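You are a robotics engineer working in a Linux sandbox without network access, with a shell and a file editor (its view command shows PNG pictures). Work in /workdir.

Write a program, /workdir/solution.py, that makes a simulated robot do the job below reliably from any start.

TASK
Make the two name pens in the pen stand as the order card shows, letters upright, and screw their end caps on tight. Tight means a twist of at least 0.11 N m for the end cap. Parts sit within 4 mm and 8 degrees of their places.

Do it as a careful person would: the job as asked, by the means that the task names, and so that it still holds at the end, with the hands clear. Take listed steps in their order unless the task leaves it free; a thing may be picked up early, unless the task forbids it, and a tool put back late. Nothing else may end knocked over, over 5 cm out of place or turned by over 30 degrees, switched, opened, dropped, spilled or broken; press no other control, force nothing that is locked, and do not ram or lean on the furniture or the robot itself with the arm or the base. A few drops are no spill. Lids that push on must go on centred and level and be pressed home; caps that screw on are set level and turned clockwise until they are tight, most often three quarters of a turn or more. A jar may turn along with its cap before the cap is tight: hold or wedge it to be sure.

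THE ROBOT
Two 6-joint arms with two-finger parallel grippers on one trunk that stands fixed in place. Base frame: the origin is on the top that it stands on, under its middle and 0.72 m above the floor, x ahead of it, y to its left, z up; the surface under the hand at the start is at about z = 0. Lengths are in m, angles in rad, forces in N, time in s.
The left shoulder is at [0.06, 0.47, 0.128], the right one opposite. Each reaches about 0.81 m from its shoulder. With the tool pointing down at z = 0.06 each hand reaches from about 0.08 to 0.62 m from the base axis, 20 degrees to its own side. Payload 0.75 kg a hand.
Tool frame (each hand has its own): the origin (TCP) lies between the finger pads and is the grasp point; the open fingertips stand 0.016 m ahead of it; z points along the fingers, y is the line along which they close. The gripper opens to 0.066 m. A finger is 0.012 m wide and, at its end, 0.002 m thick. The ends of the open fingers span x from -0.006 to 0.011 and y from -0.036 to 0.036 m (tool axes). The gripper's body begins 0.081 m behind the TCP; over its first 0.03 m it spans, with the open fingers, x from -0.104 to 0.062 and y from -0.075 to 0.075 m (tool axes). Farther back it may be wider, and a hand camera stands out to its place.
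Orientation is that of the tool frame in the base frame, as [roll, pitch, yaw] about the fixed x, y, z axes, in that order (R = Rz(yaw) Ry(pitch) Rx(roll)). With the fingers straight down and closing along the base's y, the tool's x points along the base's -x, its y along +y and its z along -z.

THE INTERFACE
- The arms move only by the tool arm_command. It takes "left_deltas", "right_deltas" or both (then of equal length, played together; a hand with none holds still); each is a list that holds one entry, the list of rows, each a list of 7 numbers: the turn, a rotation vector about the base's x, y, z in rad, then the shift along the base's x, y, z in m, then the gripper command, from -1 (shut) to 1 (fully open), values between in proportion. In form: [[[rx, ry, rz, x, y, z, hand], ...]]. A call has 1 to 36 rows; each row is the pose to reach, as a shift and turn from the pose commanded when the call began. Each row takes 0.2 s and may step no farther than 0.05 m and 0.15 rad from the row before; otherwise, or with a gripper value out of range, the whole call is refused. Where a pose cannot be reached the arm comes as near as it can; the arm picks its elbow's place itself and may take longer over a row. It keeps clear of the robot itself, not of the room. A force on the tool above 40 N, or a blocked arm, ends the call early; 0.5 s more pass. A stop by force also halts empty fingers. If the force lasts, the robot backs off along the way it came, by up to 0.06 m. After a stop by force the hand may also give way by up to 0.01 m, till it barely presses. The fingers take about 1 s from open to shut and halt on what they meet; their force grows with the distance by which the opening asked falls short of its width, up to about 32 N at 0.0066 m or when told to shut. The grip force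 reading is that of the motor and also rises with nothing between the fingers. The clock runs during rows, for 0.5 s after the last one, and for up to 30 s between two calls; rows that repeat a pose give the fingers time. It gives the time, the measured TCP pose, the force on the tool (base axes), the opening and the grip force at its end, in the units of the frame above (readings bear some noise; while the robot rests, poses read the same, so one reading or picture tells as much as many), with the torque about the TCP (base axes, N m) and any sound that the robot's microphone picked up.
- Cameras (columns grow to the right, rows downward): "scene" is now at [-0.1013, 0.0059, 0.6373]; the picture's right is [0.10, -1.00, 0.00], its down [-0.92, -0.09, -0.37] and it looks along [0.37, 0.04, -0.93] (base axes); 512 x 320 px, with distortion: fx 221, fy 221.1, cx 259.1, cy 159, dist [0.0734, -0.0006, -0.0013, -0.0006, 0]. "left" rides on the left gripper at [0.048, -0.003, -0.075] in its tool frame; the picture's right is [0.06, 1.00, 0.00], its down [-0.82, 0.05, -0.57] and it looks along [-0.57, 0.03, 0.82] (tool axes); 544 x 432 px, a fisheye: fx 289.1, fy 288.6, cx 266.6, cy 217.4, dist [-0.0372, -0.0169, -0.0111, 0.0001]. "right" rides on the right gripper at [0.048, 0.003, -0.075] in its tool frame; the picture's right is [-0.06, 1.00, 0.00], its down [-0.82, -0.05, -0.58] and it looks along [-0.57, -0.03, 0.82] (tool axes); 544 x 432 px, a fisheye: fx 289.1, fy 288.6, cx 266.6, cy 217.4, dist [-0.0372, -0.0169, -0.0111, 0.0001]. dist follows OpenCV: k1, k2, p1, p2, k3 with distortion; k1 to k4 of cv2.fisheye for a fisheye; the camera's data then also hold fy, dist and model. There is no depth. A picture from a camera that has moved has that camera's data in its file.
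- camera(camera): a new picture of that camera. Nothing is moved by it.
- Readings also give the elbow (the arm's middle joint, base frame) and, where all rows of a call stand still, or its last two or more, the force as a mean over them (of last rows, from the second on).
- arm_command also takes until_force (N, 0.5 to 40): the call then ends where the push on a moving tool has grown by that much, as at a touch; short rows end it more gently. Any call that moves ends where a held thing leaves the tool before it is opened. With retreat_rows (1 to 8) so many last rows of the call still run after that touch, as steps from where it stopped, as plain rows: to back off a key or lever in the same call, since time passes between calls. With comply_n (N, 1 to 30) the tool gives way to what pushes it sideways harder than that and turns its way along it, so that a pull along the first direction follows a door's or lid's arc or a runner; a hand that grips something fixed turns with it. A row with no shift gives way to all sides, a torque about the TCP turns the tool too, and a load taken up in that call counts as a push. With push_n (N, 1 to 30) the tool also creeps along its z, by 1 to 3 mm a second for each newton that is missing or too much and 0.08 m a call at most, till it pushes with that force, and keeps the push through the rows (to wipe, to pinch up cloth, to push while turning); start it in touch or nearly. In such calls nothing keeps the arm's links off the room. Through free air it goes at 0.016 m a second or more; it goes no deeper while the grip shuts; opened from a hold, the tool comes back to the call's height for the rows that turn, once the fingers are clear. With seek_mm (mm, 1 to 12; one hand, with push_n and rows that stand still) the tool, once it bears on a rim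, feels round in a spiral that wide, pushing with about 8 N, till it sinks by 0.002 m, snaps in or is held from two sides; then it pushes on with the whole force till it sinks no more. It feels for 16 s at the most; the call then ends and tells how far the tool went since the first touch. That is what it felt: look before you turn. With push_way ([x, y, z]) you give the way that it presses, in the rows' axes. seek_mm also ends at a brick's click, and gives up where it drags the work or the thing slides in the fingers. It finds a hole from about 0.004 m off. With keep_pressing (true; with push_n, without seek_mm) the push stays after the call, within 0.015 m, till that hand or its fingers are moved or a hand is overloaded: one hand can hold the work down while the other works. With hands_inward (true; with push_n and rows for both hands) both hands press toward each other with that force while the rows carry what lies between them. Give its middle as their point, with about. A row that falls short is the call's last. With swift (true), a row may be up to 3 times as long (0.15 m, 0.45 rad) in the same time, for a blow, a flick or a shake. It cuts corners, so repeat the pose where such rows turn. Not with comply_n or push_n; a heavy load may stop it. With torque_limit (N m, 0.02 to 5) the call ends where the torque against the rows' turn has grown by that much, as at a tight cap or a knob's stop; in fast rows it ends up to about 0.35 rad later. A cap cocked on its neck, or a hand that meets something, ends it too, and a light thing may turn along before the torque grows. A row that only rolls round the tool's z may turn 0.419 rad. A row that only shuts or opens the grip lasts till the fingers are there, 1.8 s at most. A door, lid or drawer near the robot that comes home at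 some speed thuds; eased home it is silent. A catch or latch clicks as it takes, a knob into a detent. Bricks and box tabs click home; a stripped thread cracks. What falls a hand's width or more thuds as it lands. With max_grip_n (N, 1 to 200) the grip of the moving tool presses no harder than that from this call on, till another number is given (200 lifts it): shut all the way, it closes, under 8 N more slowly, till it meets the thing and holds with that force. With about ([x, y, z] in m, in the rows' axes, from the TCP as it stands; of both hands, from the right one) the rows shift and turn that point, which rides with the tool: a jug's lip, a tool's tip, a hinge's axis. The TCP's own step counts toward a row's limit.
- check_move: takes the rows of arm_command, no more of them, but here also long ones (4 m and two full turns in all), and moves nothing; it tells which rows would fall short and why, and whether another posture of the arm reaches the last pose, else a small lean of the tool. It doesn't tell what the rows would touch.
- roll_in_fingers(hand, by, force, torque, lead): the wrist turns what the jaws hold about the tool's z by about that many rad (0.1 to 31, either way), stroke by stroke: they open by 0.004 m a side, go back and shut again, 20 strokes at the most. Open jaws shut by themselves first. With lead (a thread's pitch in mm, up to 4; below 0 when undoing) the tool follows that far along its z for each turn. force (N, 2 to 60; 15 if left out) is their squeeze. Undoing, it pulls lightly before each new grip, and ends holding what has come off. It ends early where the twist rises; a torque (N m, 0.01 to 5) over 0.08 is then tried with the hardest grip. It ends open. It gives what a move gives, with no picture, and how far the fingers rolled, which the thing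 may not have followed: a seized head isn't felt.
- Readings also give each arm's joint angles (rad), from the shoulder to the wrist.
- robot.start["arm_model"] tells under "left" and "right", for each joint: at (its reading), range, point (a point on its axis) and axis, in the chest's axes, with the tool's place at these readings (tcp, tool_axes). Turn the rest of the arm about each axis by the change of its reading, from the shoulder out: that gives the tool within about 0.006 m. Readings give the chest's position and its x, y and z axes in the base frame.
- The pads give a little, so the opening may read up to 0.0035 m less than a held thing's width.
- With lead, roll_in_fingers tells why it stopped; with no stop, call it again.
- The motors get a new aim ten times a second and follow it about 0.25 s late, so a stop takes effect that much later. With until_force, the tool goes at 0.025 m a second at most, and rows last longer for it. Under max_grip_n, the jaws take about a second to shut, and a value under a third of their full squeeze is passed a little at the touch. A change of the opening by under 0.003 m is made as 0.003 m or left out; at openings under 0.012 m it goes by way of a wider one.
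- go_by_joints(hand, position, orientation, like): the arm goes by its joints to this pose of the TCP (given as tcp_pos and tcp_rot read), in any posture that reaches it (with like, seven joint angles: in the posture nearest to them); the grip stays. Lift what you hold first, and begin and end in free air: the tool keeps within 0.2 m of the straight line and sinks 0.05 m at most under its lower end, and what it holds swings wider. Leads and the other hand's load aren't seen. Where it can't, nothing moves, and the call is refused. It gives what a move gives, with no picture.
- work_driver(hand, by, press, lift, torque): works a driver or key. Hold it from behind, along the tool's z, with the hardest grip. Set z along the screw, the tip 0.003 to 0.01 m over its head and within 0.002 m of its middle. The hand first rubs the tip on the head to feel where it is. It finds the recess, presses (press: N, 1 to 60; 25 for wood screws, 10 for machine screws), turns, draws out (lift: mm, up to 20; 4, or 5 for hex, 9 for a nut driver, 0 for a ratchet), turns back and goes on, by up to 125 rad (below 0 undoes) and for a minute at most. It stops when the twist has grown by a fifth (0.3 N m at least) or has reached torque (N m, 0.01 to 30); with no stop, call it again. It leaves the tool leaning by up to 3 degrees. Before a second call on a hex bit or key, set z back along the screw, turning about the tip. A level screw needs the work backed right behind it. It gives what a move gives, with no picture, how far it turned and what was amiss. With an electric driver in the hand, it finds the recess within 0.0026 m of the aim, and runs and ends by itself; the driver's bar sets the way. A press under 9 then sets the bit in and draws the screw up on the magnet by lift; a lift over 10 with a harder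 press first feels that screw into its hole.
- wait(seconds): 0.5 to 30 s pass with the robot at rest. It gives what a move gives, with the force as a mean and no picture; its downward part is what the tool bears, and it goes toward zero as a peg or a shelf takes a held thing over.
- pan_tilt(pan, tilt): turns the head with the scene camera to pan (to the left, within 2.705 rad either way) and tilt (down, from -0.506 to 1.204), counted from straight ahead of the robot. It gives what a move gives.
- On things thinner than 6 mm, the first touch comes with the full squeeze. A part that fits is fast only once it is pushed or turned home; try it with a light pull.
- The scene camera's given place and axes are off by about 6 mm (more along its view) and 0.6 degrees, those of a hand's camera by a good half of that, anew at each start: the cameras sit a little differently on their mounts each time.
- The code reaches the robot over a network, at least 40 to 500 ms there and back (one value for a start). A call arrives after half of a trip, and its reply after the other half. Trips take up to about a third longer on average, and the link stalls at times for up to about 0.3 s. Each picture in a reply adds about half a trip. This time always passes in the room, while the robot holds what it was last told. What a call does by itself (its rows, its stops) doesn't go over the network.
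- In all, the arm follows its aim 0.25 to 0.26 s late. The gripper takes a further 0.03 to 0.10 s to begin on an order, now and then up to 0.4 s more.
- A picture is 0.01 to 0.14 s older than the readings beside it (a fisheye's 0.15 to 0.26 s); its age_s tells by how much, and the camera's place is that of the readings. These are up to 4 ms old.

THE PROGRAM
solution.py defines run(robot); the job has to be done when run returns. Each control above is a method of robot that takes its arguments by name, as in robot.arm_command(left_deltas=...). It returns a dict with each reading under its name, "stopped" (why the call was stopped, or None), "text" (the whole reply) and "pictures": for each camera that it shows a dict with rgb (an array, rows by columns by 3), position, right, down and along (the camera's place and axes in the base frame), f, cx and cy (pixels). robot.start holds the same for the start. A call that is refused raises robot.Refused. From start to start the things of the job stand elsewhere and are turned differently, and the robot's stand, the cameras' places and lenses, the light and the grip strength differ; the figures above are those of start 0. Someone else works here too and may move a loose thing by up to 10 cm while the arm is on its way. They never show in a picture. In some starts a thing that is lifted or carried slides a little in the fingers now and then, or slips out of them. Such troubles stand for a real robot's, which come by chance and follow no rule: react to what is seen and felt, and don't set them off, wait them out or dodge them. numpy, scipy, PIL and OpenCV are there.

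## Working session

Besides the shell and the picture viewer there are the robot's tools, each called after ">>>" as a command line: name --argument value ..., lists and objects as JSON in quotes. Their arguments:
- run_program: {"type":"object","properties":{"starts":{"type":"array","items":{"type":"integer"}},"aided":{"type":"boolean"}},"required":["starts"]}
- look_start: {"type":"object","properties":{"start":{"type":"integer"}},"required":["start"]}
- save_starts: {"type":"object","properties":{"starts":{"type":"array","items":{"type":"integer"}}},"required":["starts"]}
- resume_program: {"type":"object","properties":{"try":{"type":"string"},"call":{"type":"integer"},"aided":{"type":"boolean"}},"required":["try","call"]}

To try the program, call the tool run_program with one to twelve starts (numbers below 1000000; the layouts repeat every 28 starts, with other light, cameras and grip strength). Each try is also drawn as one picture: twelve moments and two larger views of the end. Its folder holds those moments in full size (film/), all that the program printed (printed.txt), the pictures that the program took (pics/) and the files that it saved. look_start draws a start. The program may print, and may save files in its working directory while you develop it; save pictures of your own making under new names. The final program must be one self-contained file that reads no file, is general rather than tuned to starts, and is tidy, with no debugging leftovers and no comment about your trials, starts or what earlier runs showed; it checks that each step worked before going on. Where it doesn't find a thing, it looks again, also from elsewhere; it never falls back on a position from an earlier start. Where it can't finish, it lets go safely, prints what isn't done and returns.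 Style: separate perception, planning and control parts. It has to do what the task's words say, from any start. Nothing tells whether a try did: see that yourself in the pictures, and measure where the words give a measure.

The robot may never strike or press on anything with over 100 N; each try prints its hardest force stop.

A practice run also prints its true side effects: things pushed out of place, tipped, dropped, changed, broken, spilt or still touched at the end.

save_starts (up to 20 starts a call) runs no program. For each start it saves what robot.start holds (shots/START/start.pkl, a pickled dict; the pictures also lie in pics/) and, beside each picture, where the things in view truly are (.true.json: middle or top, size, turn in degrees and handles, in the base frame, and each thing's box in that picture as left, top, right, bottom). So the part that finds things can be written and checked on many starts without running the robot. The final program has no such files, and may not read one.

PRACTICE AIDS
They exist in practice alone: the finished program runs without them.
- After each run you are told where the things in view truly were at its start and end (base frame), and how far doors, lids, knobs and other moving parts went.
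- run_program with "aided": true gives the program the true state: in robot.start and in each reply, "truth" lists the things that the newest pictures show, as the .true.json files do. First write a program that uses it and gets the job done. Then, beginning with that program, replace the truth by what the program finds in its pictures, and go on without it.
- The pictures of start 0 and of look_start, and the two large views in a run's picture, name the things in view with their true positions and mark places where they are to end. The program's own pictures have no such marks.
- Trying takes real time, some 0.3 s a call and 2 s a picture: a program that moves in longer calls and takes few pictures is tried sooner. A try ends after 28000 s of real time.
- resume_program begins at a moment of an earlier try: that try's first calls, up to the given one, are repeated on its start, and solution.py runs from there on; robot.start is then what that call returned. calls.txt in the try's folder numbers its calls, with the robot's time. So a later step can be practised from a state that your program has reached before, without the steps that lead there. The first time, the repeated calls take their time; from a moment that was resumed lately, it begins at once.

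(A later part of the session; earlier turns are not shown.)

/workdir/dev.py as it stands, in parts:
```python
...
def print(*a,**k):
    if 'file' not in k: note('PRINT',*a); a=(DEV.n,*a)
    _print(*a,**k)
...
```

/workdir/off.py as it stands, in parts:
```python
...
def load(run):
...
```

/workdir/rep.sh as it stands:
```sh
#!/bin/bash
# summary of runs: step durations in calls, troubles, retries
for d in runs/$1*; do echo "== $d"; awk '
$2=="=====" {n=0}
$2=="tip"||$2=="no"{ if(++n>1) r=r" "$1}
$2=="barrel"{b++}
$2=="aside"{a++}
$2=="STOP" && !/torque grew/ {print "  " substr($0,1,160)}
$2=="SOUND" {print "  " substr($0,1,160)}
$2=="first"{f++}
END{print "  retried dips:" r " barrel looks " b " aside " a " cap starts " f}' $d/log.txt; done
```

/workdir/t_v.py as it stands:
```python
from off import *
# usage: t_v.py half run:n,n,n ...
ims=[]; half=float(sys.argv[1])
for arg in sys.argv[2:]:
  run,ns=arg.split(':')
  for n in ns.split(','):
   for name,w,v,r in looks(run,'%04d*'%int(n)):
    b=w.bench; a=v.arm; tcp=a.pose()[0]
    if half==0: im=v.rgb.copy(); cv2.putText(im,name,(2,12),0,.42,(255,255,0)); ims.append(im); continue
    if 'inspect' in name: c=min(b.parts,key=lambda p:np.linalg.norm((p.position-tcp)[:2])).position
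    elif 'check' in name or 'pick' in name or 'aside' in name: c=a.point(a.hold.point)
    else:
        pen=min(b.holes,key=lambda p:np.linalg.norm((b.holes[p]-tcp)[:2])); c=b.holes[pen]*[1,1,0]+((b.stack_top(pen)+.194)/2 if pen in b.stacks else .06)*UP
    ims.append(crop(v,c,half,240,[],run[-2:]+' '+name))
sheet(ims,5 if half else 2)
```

>>> run_program --starts '[33,34,36,37,38,39,40,41,81]'

```text
start 33: the program ran to its end; ended at 1002 s after 687 calls; force stops 0; side effects: none; picture: runs/050_start33/film.png
truly, at the start (base frame, m): teal pen middle [0.195, -0.182, 0.006], turned 179.0 degrees; letter bead middle [0.275, 0.442, 0.008], turned -138.0 degrees; letter bead middle [0.245, 0.177, 0.008], turned -145.0 degrees; letter bead middle [0.184, 0.285, 0.008], turned -165.0 degrees; letter bead middle [0.479, 0.311, 0.008], turned 133.0 degrees; letter bead middle [0.448, 0.081, 0.008], turned 51.0 degrees; letter bead middle [0.425, 0.01, 0.008], turned 116.0 degrees; pink round bead middle [0.123, -0.364, 0.007], turned 38.0 degrees; purple pen middle [0.291, -0.23, 0.006], turned -179.0 degrees; yellow round bead middle [0.4, -0.148, 0.011], turned 112.0 degrees; letter bead middle [0.361, 0.165, 0.008], turned 141.0 degrees; letter bead middle [0.127, 0.14, 0.008], turned -49.0 degrees; letter bead middle [0.133, 0.212, 0.008], turned 179.0 degrees; letter bead middle [0.37, 0.036, 0.008], turned 20.0 degrees; yellow round bead middle [0.349, -0.076, 0.011], turned 15.0 degrees; end cap middle [0.14, -0.008, 0.007], turned 78.0 degrees
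truly, at the end (base frame, m): teal pen middle [0.274, 0.097, 0.099], turned -158.0 degrees; letter bead middle [0.277, 0.098, 0.151], turned -89.0 degrees; letter bead middle [0.275, 0.097, 0.106], turned -87.0 degrees; letter bead middle [0.275, 0.097, 0.121], turned -87.0 degrees; letter bead middle [0.277, 0.097, 0.136], turned 3.0 degrees; letter bead middle [0.274, 0.097, 0.091], turned 1.0 degrees; letter bead middle [0.278, 0.098, 0.166], turned 90.0 degrees; pink round bead middle [0.123, -0.364, 0.007], turned 38.0 degrees; purple pen middle [0.271, 0.006, 0.099], turned 118.0 degrees; yellow round bead middle [0.271, 0.006, 0.095], turned 180.0 degrees; letter bead middle [0.271, 0.007, 0.113], turned 147.0 degrees; letter bead middle [0.271, 0.007, 0.128], turned 148.0 degrees; letter bead middle [0.271, 0.007, 0.143], turned -120.0 degrees; letter bead middle [0.272, 0.008, 0.158], turned 60.0 degrees; yellow round bead middle [0.272, 0.008, 0.177], turned -88.0 degrees; end cap middle [0.272, 0.008, 0.196], turned -155.0 degrees
310 Trouble with the teal pen: no hand can bring the pink bead to its place
310 Trouble with the teal pen: no hand can bring the pink bead to its place
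310 Trouble with the teal pen: no hand can bring the pink bead to its place
310 Trouble with the teal pen: no hand can bring the pink bead to its place
310 Trouble with the teal pen: no hand can bring the pink bead to its place
310 Trouble with the teal pen: no hand can bring the pink bead to its place
687 Not done on the teal pen: pink bead, end cap, tightening the cap
687 calls 687 t 1002.0 real 1372

start 34: the program ran to its end; ended at 1161 s after 802 calls; force stops 0; side effects: none; picture: runs/050_start34/film.png
truly, at the start (base frame, m): teal pen middle [0.393, -0.365, 0.006], turned 180.0 degrees; letter bead middle [0.208, 0.013, 0.008], turned 103.0 degrees; letter bead middle [0.384, 0.219, 0.008], turned 19.0 degrees; letter bead middle [0.233, 0.148, 0.008], turned -134.0 degrees; letter bead middle [0.24, 0.188, 0.008], turned -133.0 degrees; letter bead middle [0.159, 0.219, 0.008], turned -114.0 degrees; letter bead middle [0.157, -0.048, 0.008], turned -121.0 degrees; pink round bead middle [0.396, -0.203, 0.007], turned 153.0 degrees; purple pen middle [0.348, -0.269, 0.006], turned -173.0 degrees; yellow round bead middle [0.334, -0.064, 0.011], turned 47.0 degrees; letter bead middle [0.381, 0.096, 0.008], turned 1.0 degrees; letter bead middle [0.358, 0.007, 0.008], turned 169.0 degrees; letter bead middle [0.2, 0.073, 0.008], turned -143.0 degrees; letter bead middle [0.407, 0.009, 0.008], turned -81.0 degrees; yellow round bead middle [0.159, -0.322, 0.011], turned 83.0 degrees; end cap middle [0.065, -0.111, 0.007], turned 142.0 degrees
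truly, at the end (base frame, m): teal pen middle [0.271, -0.056, 0.099], turned 135.0 degrees; letter bead middle [0.208, 0.013, 0.008], turned 103.0 degrees; letter bead middle [0.271, -0.057, 0.107], turned 89.0 degrees; letter bead middle [0.271, -0.056, 0.122], turned 90.0 degrees; letter bead middle [0.271, -0.057, 0.137], turned 90.0 degrees; letter bead middle [0.271, -0.056, 0.092], turned -4.0 degrees; letter bead middle [0.157, -0.048, 0.008], turned -121.0 degrees; purple pen middle [0.269, -0.146, 0.099], turned 123.0 degrees; yellow round bead middle [0.268, -0.147, 0.177], turned -112.0 degrees; letter bead middle [0.269, -0.146, 0.113], turned 88.0 degrees; letter bead middle [0.269, -0.146, 0.143], turned -89.0 degrees; letter bead middle [0.269, -0.146, 0.128], turned -179.0 degrees; letter bead middle [0.269, -0.146, 0.158], turned -75.0 degrees; yellow round bead middle [0.269, -0.146, 0.095], turned -92.0 degrees; end cap middle [0.065, -0.111, 0.007], turned 142.0 degrees; end cap middle [0.269, -0.147, 0.196], turned 89.0 degrees
176 Trouble with the purple pen: the bead does not fit over its rod as it is held
669 Trouble with the teal pen: the letter bead is not where it was
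697 Trouble with the teal pen: the letter bead is not where it was
721 Trouble with the teal pen: the letter bead is not where it was
747 Trouble with the teal pen: the letter bead is not where it was
773 Trouble with the teal pen: the letter bead is not where it was
799 Trouble with the teal pen: the letter bead is not where it was
802 Not done on the teal pen: letter bead E, letter bead P, pink bead, end cap, tightening the cap
802 calls 802 t 1160.9 real 1365

start 36: the program ran to its end; ended at 1376 s after 882 calls; force stops 0; side effects: none; picture: runs/050_start36/film.png
truly, at the start (base frame, m): teal pen middle [0.254, -0.219, 0.006], turned 170.0 degrees; letter bead middle [0.32, 0.339, 0.008], turned -28.0 degrees; letter bead middle [0.364, 0.079, 0.008], turned 11.0 degrees; letter bead middle [0.102, 0.048, 0.008], turned -76.0 degrees; letter bead middle [-0.029, 0.231, 0.008], turned 118.0 degrees; letter bead middle [0.369, 0.039, 0.008], turned 7.0 degrees; letter bead middle [0.32, -0.145, 0.008], turned -99.0 degrees; pink round bead middle [0.062, 0.163, 0.007], turned -174.0 degrees; purple pen middle [0.351, -0.273, 0.006], turned -165.0 degrees; yellow round bead middle [0.086, -0.139, 0.011], turned -137.0 degrees; letter bead middle [0.082, -0.024, 0.008], turned 123.0 degrees; letter bead middle [0.219, 0.353, 0.008], turned 146.0 degrees; letter bead middle [0.14, -0.114, 0.008], turned -146.0 degrees; letter bead middle [0.349, 0.003, 0.008], turned 5.0 degrees; yellow round bead middle [0.192, -0.264, 0.011], turned 113.0 degrees; end cap middle [0.03, -0.233, 0.007], turned 152.0 degrees
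truly, at the end (base frame, m): teal pen middle [0.221, 0.047, 0.099], turned -109.0 degrees; letter bead middle [0.221, 0.046, 0.091], turned 135.0 degrees; letter bead middle [0.221, 0.048, 0.136], turned -28.0 degrees; letter bead middle [0.221, 0.047, 0.121], turned -123.0 degrees; letter bead middle [0.221, 0.048, 0.151], turned 61.0 degrees; letter bead middle [0.222, 0.049, 0.166], turned -103.0 degrees; pink round bead middle [0.222, 0.049, 0.181], turned 80.0 degrees; purple pen middle [0.222, -0.045, 0.099], turned -93.0 degrees; yellow round bead middle [0.222, -0.044, 0.095], turned 41.0 degrees; letter bead middle [0.223, -0.044, 0.113], turned 52.0 degrees; letter bead middle [0.224, -0.044, 0.143], turned -39.0 degrees; letter bead middle [0.223, -0.044, 0.128], turned -129.0 degrees; letter bead middle [0.224, -0.044, 0.158], turned 51.0 degrees; yellow round bead middle [0.225, -0.044, 0.177], turned -17.0 degrees; end cap middle [0.226, -0.044, 0.196], turned -176.0 degrees; end cap middle [0.222, 0.049, 0.196], turned -61.0 degrees
141 Trouble with the teal pen: the letter bead is not where it was
882 calls 882 t 1375.9 real 1958

start 37: the program ran to its end; ended at 1141 s after 840 calls; force stops 0; side effects: none; picture: runs/050_start37/film.png
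truly, at the start (base frame, m): teal pen middle [0.205, -0.243, 0.006], turned -163.0 degrees; letter bead middle [0.229, 0.389, 0.008], turned -98.0 degrees; letter bead middle [0.216, 0.203, 0.008], turned 173.0 degrees; letter bead middle [0.096, 0.211, 0.008], turned -37.0 degrees; letter bead middle [0.379, 0.332, 0.008], turned 172.0 degrees; letter bead middle [0.281, 0.319, 0.008], turned -53.0 degrees; letter bead middle [0.449, 0.12, 0.008], turned 150.0 degrees; pink round bead middle [0.494, -0.112, 0.007], turned 22.0 degrees; purple pen middle [0.316, -0.125, 0.006], turned 169.0 degrees; yellow round bead middle [0.227, -0.1, 0.011], turned -2.0 degrees; letter bead middle [0.105, 0.009, 0.008], turned 10.0 degrees; letter bead middle [0.334, 0.19, 0.008], turned -70.0 degrees; letter bead middle [0.194, -0.056, 0.008], turned 153.0 degrees; letter bead middle [0.417, 0.334, 0.008], turned -158.0 degrees; yellow round bead middle [0.451, 0.057, 0.011], turned -154.0 degrees; end cap middle [0.135, -0.17, 0.007], turned -179.0 degrees
truly, at the end (base frame, m): teal pen middle [0.27, 0.097, 0.099], turned -121.0 degrees; letter bead middle [0.271, 0.097, 0.151], turned 152.0 degrees; letter bead middle [0.27, 0.097, 0.121], turned 60.0 degrees; letter bead middle [0.271, 0.097, 0.136], turned 64.0 degrees; letter bead middle [0.271, 0.098, 0.166], turned 62.0 degrees; pink round bead middle [0.271, 0.098, 0.181], turned -17.0 degrees; purple pen middle [0.267, 0.006, 0.099], turned -77.0 degrees; yellow round bead middle [0.267, 0.006, 0.095], turned -79.0 degrees; letter bead middle [0.267, 0.007, 0.113], turned -92.0 degrees; letter bead middle [0.265, 0.008, 0.143], turned 89.0 degrees; letter bead middle [0.266, 0.007, 0.128], turned -95.0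 degrees; letter bead middle [0.264, 0.008, 0.158], turned -91.0 degrees; yellow round bead middle [0.264, 0.008, 0.177], turned -126.0 degrees; end cap middle [0.263, 0.008, 0.196], turned -77.0 degrees; end cap middle [0.27, 0.098, 0.196], turned -154.0 degrees; order card middle [0.596, 0.182, 0.133], turned -91.0 degrees
840 calls 840 t 1140.9 real 1827

start 38: the program ran to its end; ended at 1158 s after 872 calls; force stops 0; side effects: none; picture: runs/050_start38/film.png
truly, at the start (base frame, m): teal pen middle [0.32, -0.245, 0.006], turned -178.0 degrees; letter bead middle [0.176, 0.092, 0.008], turned -146.0 degrees; letter bead middle [0.398, 0.055, 0.008], turned -120.0 degrees; letter bead middle [0.3, 0.15, 0.008], turned 170.0 degrees; letter bead middle [0.381, -0.16, 0.008], turned 90.0 degrees; letter bead middle [0.342, 0.193, 0.008], turned 152.0 degrees; letter bead middle [0.195, -0.033, 0.008], turned -119.0 degrees; pink round bead middle [0.09, -0.106, 0.007], turned 19.0 degrees; purple pen middle [0.366, -0.298, 0.006], turned -177.0 degrees; yellow round bead middle [0.271, -0.357, 0.011], turned 126.0 degrees; letter bead middle [0.42, -0.084, 0.008], turned 78.0 degrees; letter bead middle [0.399, 0.229, 0.008], turned 90.0 degrees; letter bead middle [0.189, 0.317, 0.008], turned 94.0 degrees; letter bead middle [0.387, 0.276, 0.008], turned 102.0 degrees; yellow round bead middle [0.349, -0.01, 0.011], turned 79.0 degrees; end cap middle [0.137, -0.196, 0.007], turned 74.0 degrees
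truly, at the end (base frame, m): teal pen middle [0.272, 0.046, 0.099], turned 144.0 degrees; letter bead middle [0.273, 0.046, 0.151], turned -107.0 degrees; letter bead middle [0.272, 0.046, 0.106], turned -109.0 degrees; letter bead middle [0.273, 0.046, 0.121], turned 161.0 degrees; letter bead middle [0.273, 0.046, 0.136], turned -108.0 degrees; letter bead middle [0.272, 0.046, 0.091], turned 166.0 degrees; letter bead middle [0.274, 0.046, 0.166], turned 168.0 degrees; pink round bead middle [0.274, 0.046, 0.181], turned 97.0 degrees; purple pen middle [0.271, -0.044, 0.099], turned 111.0 degrees; yellow round bead middle [0.273, -0.043, 0.177], turned -173.0 degrees; letter bead middle [0.272, -0.043, 0.113], turned 166.0 degrees; letter bead middle [0.272, -0.043, 0.143], turned -116.0 degrees; letter bead middle [0.272, -0.043, 0.128], turned 159.0 degrees; letter bead middle [0.273, -0.043, 0.158], turned 149.0 degrees; yellow round bead middle [0.271, -0.044, 0.095], turned -26.0 degrees; end cap middle [0.274, 0.047, 0.196], turned -72.0 degrees
498 Trouble with the teal pen: the letter bead is not where it was
872 calls 872 t 1157.6 real 1705

start 39: the program ran to its end; ended at 1184 s after 843 calls; force stops 0; side effects: none; picture: runs/050_start39/film.png
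truly, at the start (base frame, m): teal pen middle [0.157, -0.103, 0.006], turned 167.0 degrees; letter bead middle [0.148, 0.27, 0.008], turned -63.0 degrees; letter bead middle [0.304, 0.3, 0.008], turned 11.0 degrees; letter bead middle [0.292, 0.231, 0.008], turned -148.0 degrees; letter bead middle [0.344, 0.313, 0.008], turned 107.0 degrees; letter bead middle [0.4, 0.414, 0.008], turned 122.0 degrees; letter bead middle [0.102, 0.286, 0.008], turned -37.0 degrees; pink round bead middle [0.375, 0.142, 0.007], turned -60.0 degrees; purple pen middle [0.327, -0.087, 0.006], turned -175.0 degrees; yellow round bead middle [0.032, -0.102, 0.011], turned 0.0 degrees; letter bead middle [0.29, 0.07, 0.008], turned -30.0 degrees; letter bead middle [0.13, 0.102, 0.008], turned 66.0 degrees; letter bead middle [0.336, 0.15, 0.008], turned -120.0 degrees; letter bead middle [0.06, 0.06, 0.008], turned 145.0 degrees; yellow round bead middle [0.218, -0.023, 0.011], turned -105.0 degrees; end cap middle [0.219, -0.272, 0.007], turned -19.0 degrees
truly, at the end (base frame, m): teal pen middle [0.219, 0.197, 0.099], turned -6.0 degrees; letter bead middle [0.219, 0.197, 0.151], turned 174.0 degrees; letter bead middle [0.22, 0.197, 0.106], turned 86.0 degrees; letter bead middle [0.219, 0.198, 0.136], turned -5.0 degrees; letter bead middle [0.22, 0.197, 0.121], turned -9.0 degrees; letter bead middle [0.219, 0.197, 0.091], turned 168.0 degrees; letter bead middle [0.219, 0.198, 0.166], turned 174.0 degrees; pink round bead middle [0.219, 0.198, 0.181], turned -113.0 degrees; purple pen middle [0.221, 0.105, 0.099], turned -112.0 degrees; yellow round bead middle [0.222, 0.105, 0.177], turned -103.0 degrees; letter bead middle [0.221, 0.105, 0.113], turned 157.0 degrees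; letter bead middle [0.222, 0.105, 0.128], turned -25.0 degrees; letter bead middle [0.221, 0.105, 0.143], turned 157.0 degrees; letter bead middle [0.222, 0.105, 0.158], turned -113.0 degrees; yellow round bead middle [0.221, 0.105, 0.095], turned -81.0 degrees; end cap middle [0.222, 0.105, 0.196], turned -94.0 degrees
843 calls 843 t 1184.0 real 1675

start 40: the program ran to its end; ended at 1284 s after 819 calls; force stops 0; side effects: none; picture: runs/050_start40/film.png
truly, at the start (base frame, m): teal pen middle [0.23, -0.195, 0.006], turned -160.0 degrees; letter bead middle [0.34, 0.145, 0.008], turned -89.0 degrees; letter bead middle [0.268, 0.323, 0.008], turned 79.0 degrees; letter bead middle [0.262, 0.228, 0.008], turned -61.0 degrees; letter bead middle [0.263, 0.37, 0.008], turned 10.0 degrees; letter bead middle [0.39, 0.173, 0.008], turned 150.0 degrees; letter bead middle [0.354, 0.291, 0.008], turned -154.0 degrees; pink round bead middle [0.338, 0.182, 0.007], turned 122.0 degrees; purple pen middle [0.446, -0.171, 0.006], turned 179.0 degrees; yellow round bead middle [0.144, -0.141, 0.011], turned -133.0 degrees; letter bead middle [0.428, 0.149, 0.008], turned 16.0 degrees; letter bead middle [0.399, 0.065, 0.008], turned -48.0 degrees; letter bead middle [0.099, 0.024, 0.008], turned 108.0 degrees; letter bead middle [0.157, 0.071, 0.008], turned 51.0 degrees; yellow round bead middle [0.256, -0.063, 0.011], turned -146.0 degrees; end cap middle [0.222, 0.045, 0.007], turned 158.0 degrees
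truly, at the end (base frame, m): teal pen middle [0.268, 0.145, 0.099], turned 157.0 degrees; letter bead middle [0.267, 0.145, 0.151], turned 31.0 degrees; letter bead middle [0.268, 0.145, 0.106], turned -112.0 degrees; letter bead middle [0.269, 0.145, 0.091], turned 59.0 degrees; letter bead middle [0.267, 0.145, 0.166], turned -111.0 degrees; pink round bead middle [0.266, 0.145, 0.181], turned -132.0 degrees; purple pen middle [0.269, 0.058, 0.099], turned -63.0 degrees; yellow round bead middle [0.269, 0.058, 0.095], turned 120.0 degrees; letter bead middle [0.269, 0.059, 0.113], turned 4.0 degrees; letter bead middle [0.268, 0.06, 0.143], turned 0.0 degrees; letter bead middle [0.268, 0.059, 0.128], turned -71.0 degrees; letter bead middle [0.268, 0.06, 0.158], turned -1.0 degrees; yellow round bead middle [0.267, 0.061, 0.177], turned 125.0 degrees; end cap middle [0.222, 0.045, 0.007], turned 158.0 degrees; end cap middle [0.266, 0.144, 0.196], turned -138.0 degrees; order card middle [0.578, 0.238, 0.133], turned -97.0 degrees
747 Trouble with the purple pen: the end cap is not where it was
763 Trouble with the purple pen: the end cap is not where it was
777 Trouble with the purple pen: the end cap is not where it was
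790 Trouble with the purple pen: the end cap is not where it was
803 Trouble with the purple pen: the end cap is not where it was
816 Trouble with the purple pen: the end cap is not where it was
819 Not done on the purple pen: end cap, tightening the cap
819 calls 819 t 1283.8 real 1540

start 41: the program ran to its end; ended at 1466 s after 870 calls; force stops 0; side effects: none; picture: runs/050_start41/film.png
truly, at the start (base frame, m): teal pen middle [0.297, -0.107, 0.006], turned -174.0 degrees; letter bead middle [0.381, 0.384, 0.008], turned -64.0 degrees; letter bead middle [0.345, 0.032, 0.008], turned 146.0 degrees; letter bead middle [0.369, 0.302, 0.008], turned 11.0 degrees; letter bead middle [0.265, 0.288, 0.008], turned 79.0 degrees; letter bead middle [0.038, 0.195, 0.008], turned -53.0 degrees; letter bead middle [0.113, 0.127, 0.008], turned 151.0 degrees; pink round bead middle [0.162, -0.292, 0.007], turned -90.0 degrees; purple pen middle [0.363, -0.11, 0.006], turned -171.0 degrees; yellow round bead middle [0.463, -0.181, 0.011], turned 100.0 degrees; letter bead middle [0.439, 0.109, 0.008], turned -67.0 degrees; letter bead middle [0.149, 0.302, 0.008], turned 114.0 degrees; letter bead middle [0.197, 0.189, 0.008], turned 88.0 degrees; letter bead middle [0.438, -0.053, 0.008], turned -63.0 degrees; yellow round bead middle [0.178, 0.041, 0.011], turned 144.0 degrees; end cap middle [0.03, -0.188, 0.007], turned 152.0 degrees
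truly, at the end (base frame, m): teal pen middle [0.27, 0.147, 0.099], turned 172.0 degrees; letter bead middle [0.27, 0.147, 0.091], turned 86.0 degrees; letter bead middle [0.27, 0.147, 0.106], turned 176.0 degrees; letter bead middle [0.27, 0.147, 0.121], turned 175.0 degrees; letter bead middle [0.27, 0.148, 0.136], turned -91.0 degrees; letter bead middle [0.27, 0.148, 0.151], turned 178.0 degrees; letter bead middle [0.27, 0.148, 0.166], turned -1.0 degrees; pink round bead middle [0.27, 0.148, 0.181], turned 179.0 degrees; purple pen middle [0.268, 0.056, 0.099], turned -136.0 degrees; yellow round bead middle [0.268, 0.056, 0.095], turned 1.0 degrees; letter bead middle [0.268, 0.056, 0.113], turned -154.0 degrees; letter bead middle [0.266, 0.056, 0.143], turned 32.0 degrees; letter bead middle [0.267, 0.056, 0.128], turned 32.0 degrees; letter bead middle [0.266, 0.057, 0.158], turned -57.0 degrees; yellow round bead middle [0.266, 0.058, 0.177], turned 146.0 degrees; end cap middle [0.27, 0.149, 0.196], turned 108.0 degrees
870 calls 870 t 1466.0 real 2063

start 81: the program ran to its end; ended at 1274 s after 907 calls; force stops 0; side effects: none; picture: runs/050_start81/film.png
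truly, at the start (base frame, m): teal pen middle [0.305, -0.296, 0.006], turned -177.0 degrees; letter bead middle [0.001, 0.085, 0.008], turned -168.0 degrees; letter bead middle [0.295, 0.326, 0.008], turned -172.0 degrees; letter bead middle [0.407, 0.219, 0.008], turned -82.0 degrees; letter bead middle [0.028, -0.092, 0.008], turned 32.0 degrees; letter bead middle [0.153, 0.22, 0.008], turned 84.0 degrees; letter bead middle [0.235, 0.057, 0.008], turned -128.0 degrees; pink round bead middle [0.283, -0.162, 0.007], turned -101.0 degrees; purple pen middle [0.21, -0.372, 0.006], turned -158.0 degrees; yellow round bead middle [0.151, -0.2, 0.011], turned 105.0 degrees; letter bead middle [0.097, -0.021, 0.008], turned -28.0 degrees; letter bead middle [0.141, 0.122, 0.008], turned 5.0 degrees; letter bead middle [0.278, -0.051, 0.008], turned 88.0 degrees; letter bead middle [0.281, 0.107, 0.008], turned 140.0 degrees; yellow round bead middle [0.215, -0.006, 0.011], turned 28.0 degrees; end cap middle [0.114, -0.25, 0.007], turned -85.0 degrees
truly, at the end (base frame, m): teal pen middle [0.167, -0.006, 0.099], turned -93.0 degrees; letter bead middle [0.165, -0.007, 0.151], turned 147.0 degrees; letter bead middle [0.167, -0.006, 0.106], turned -27.0 degrees; letter bead middle [0.166, -0.006, 0.121], turned -118.0 degrees; letter bead middle [0.166, -0.007, 0.136], turned -122.0 degrees; letter bead middle [0.167, -0.006, 0.091], turned 148.0 degrees; letter bead middle [0.165, -0.008, 0.166], turned -121.0 degrees; pink round bead middle [0.164, -0.008, 0.181], turned 131.0 degrees; purple pen middle [0.168, -0.094, 0.099], turned 34.0 degrees; yellow round bead middle [0.168, -0.094, 0.095], turned 33.0 degrees; letter bead middle [0.167, -0.093, 0.113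], turned 13.0 degrees; letter bead middle [0.167, -0.093, 0.143], turned 96.0 degrees; letter bead middle [0.167, -0.093, 0.128], turned 9.0 degrees; yellow round bead middle [0.166, -0.092, 0.177], turned -107.0 degrees; end cap middle [0.166, -0.092, 0.196], turned 32.0 degrees; end cap middle [0.164, -0.008, 0.196], turned 147.0 degrees
92 Trouble with the purple pen: the purple pen is not where it was
326 Trouble with the purple pen: the letter bead is not where it was
907 calls 907 t 1273.6 real 1808
```

```bash
cd /workdir; ./rep.sh 050 | paste - - | cut -c1-200; python3 -c "
import json
d=json.load(open('shots/0/pics/000_scene.true.json')); print({k:v for k,v in d.items() if k!='things'}); print(d['things'][0]); print([t['name'] for t in d['things']])"; python3 -c "
import cv2; im=cv2.imread('start0/pics/000_scene.png'); print(im.shape); cv2.imwrite('v/a.png',cv2.resize(im,None,fx=2.2,fy=2.2,interpolation=cv2.INTER_CUBIC))"
```

```text
== runs/050_start33	  retried dips: barrel looks 8 aside  cap starts 1
== runs/050_start34	  retried dips: 573 barrel looks 6 aside 1 cap starts 1
== runs/050_start36	  retried dips: barrel looks 8 aside 1 cap starts 2
== runs/050_start37	  retried dips: barrel looks 6 aside 1 cap starts 2
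== runs/050_start38	  retried dips: 220 barrel looks 8 aside 1 cap starts 2
== runs/050_start39	  retried dips: barrel looks 8 aside 1 cap starts 2
== runs/050_start40	  retried dips: 313 barrel looks 6 aside 1 cap starts 1
== runs/050_start41	  retried dips: barrel looks 7 aside 2 cap starts 2
== runs/050_start81	  retried dips: barrel looks 9 aside 2 cap starts 2
{'time_s': 0.0}
{'name': 'teal pen', 'centre': [0.368, -0.226, 0.006], 'size': [0.013, 0.011, 0.19], 'yaw': 173.0, 'tilt': 90, 'foot_top_z': [-0.003, 0.014], 'box': [312, 100, 370, 114]}
['teal pen', 'letter bead', 'letter bead', 'letter bead', 'letter bead', 'letter bead', 'letter bead', 'pink round bead', 'purple pen', 'yellow round bead', 'letter bead', 'letter bead', 'letter bead', 'letter bead', 'yellow round bead', 'end cap']
(320, 512, 3)
```

View /workdir/v/a.png

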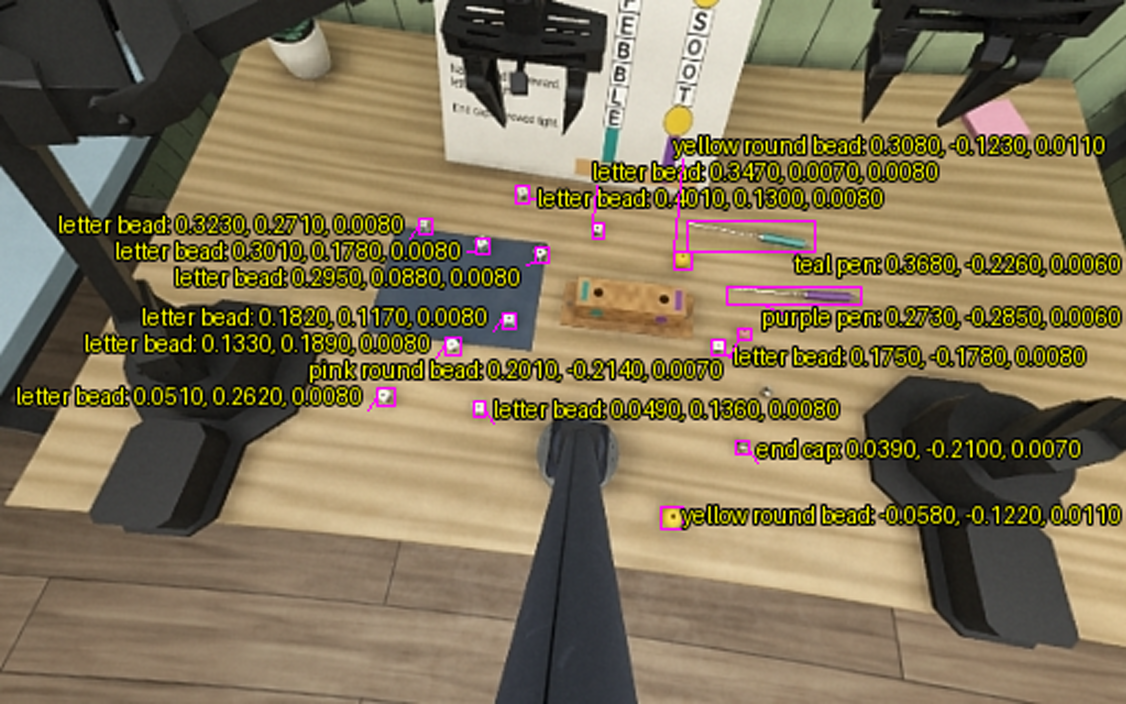

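```bash
cd /workdir && grep -B2 "not where" runs/050_start{34,40}/log.txt | grep "inspect\|plan" | cut -c18-100; grep -h -B1 "not where" runs/050_start{36,38,81}/log.txt | grep inspect; python3 t_v.py 0.03 050_start34:669,697,721,747,773 050_start40:747,763,777,790,803 050_start36:141 050_start38:498 050_start81:92,326
```

```text
log.txt-666 inspect letter bead 0.77 [-0.2  0.2  0. ] 4.3
log.txt-669 inspect letter bead 0.55 [-0.1 -0.1  0. ] 3.4
log.txt-691 inspect letter bead 0.77 [-0.2  0.   0. ] 4.0
log.txt-697 inspect letter bead 0.56 [-0.5 -0.3  0. ] 3.4
log.txt-717 inspect letter bead 0.77 [-0.3 -0.2  0. ] 4.1
log.txt-721 inspect letter bead 0.52 [-0.3 -0.3  0. ] 2.5
log.txt-742 inspect letter bead 0.77 [0.4 0.2 0. ] 4.6
log.txt-747 inspect letter bead 0.52 [-0.5 -0.1  0. ] 2.8
log.txt-768 inspect letter bead 0.77 [-0.3 -0.2  0. ] 4.1
log.txt-773 inspect letter bead 0.51 [ 0.  -0.4  0. ] 3.7
log.txt-793 inspect letter bead 0.78 [ 0.3 -0.   0. ] 4.3
log.txt-799 inspect letter bead 0.51 [-0.5 -0.1  0. ] 2.9
log.txt-742 plan end cap left 4.8 [0.225, 0.049, 0.007] False
log.txt-747 inspect end cap 0.25 [-1.1 -0.6  0. ] 0
log.txt-759 plan end cap left 4.7 [0.223, 0.051, 0.007] False
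log.txt-763 inspect end cap 0.25 [ 1.1 -2.5  0. ] 0
log.txt-774 plan end cap left 4.8 [0.225, 0.049, 0.007] False
log.txt-777 inspect end cap 0.25 [-0.7 -1.1  0. ] 0
log.txt-787 plan end cap left 4.8 [0.225, 0.05, 0.007] False
log.txt-790 inspect end cap 0.25 [-0.7 -0.7  0. ] 0
log.txt-800 plan end cap left 4.7 [0.225, 0.05, 0.007] False
log.txt-803 inspect end cap 0.25 [-0.5 -0.8  0. ] 0
log.txt-813 plan end cap left 4.7 [0.225, 0.05, 0.007] False
log.txt-816 inspect end cap 0.26 [-0.6 -0.9  0. ] 0
141 inspect letter bead 0.51 [ 7.1 -4.6  0. ] -0.0
498 inspect letter bead 0.23 [ 8. -8.  0.] 0.0
92 inspect purple pen 0.35 [-0.1  0.6  0. ] 0
326 inspect letter bead 0.41 [-8.   6.2  0. ] 0.0
```

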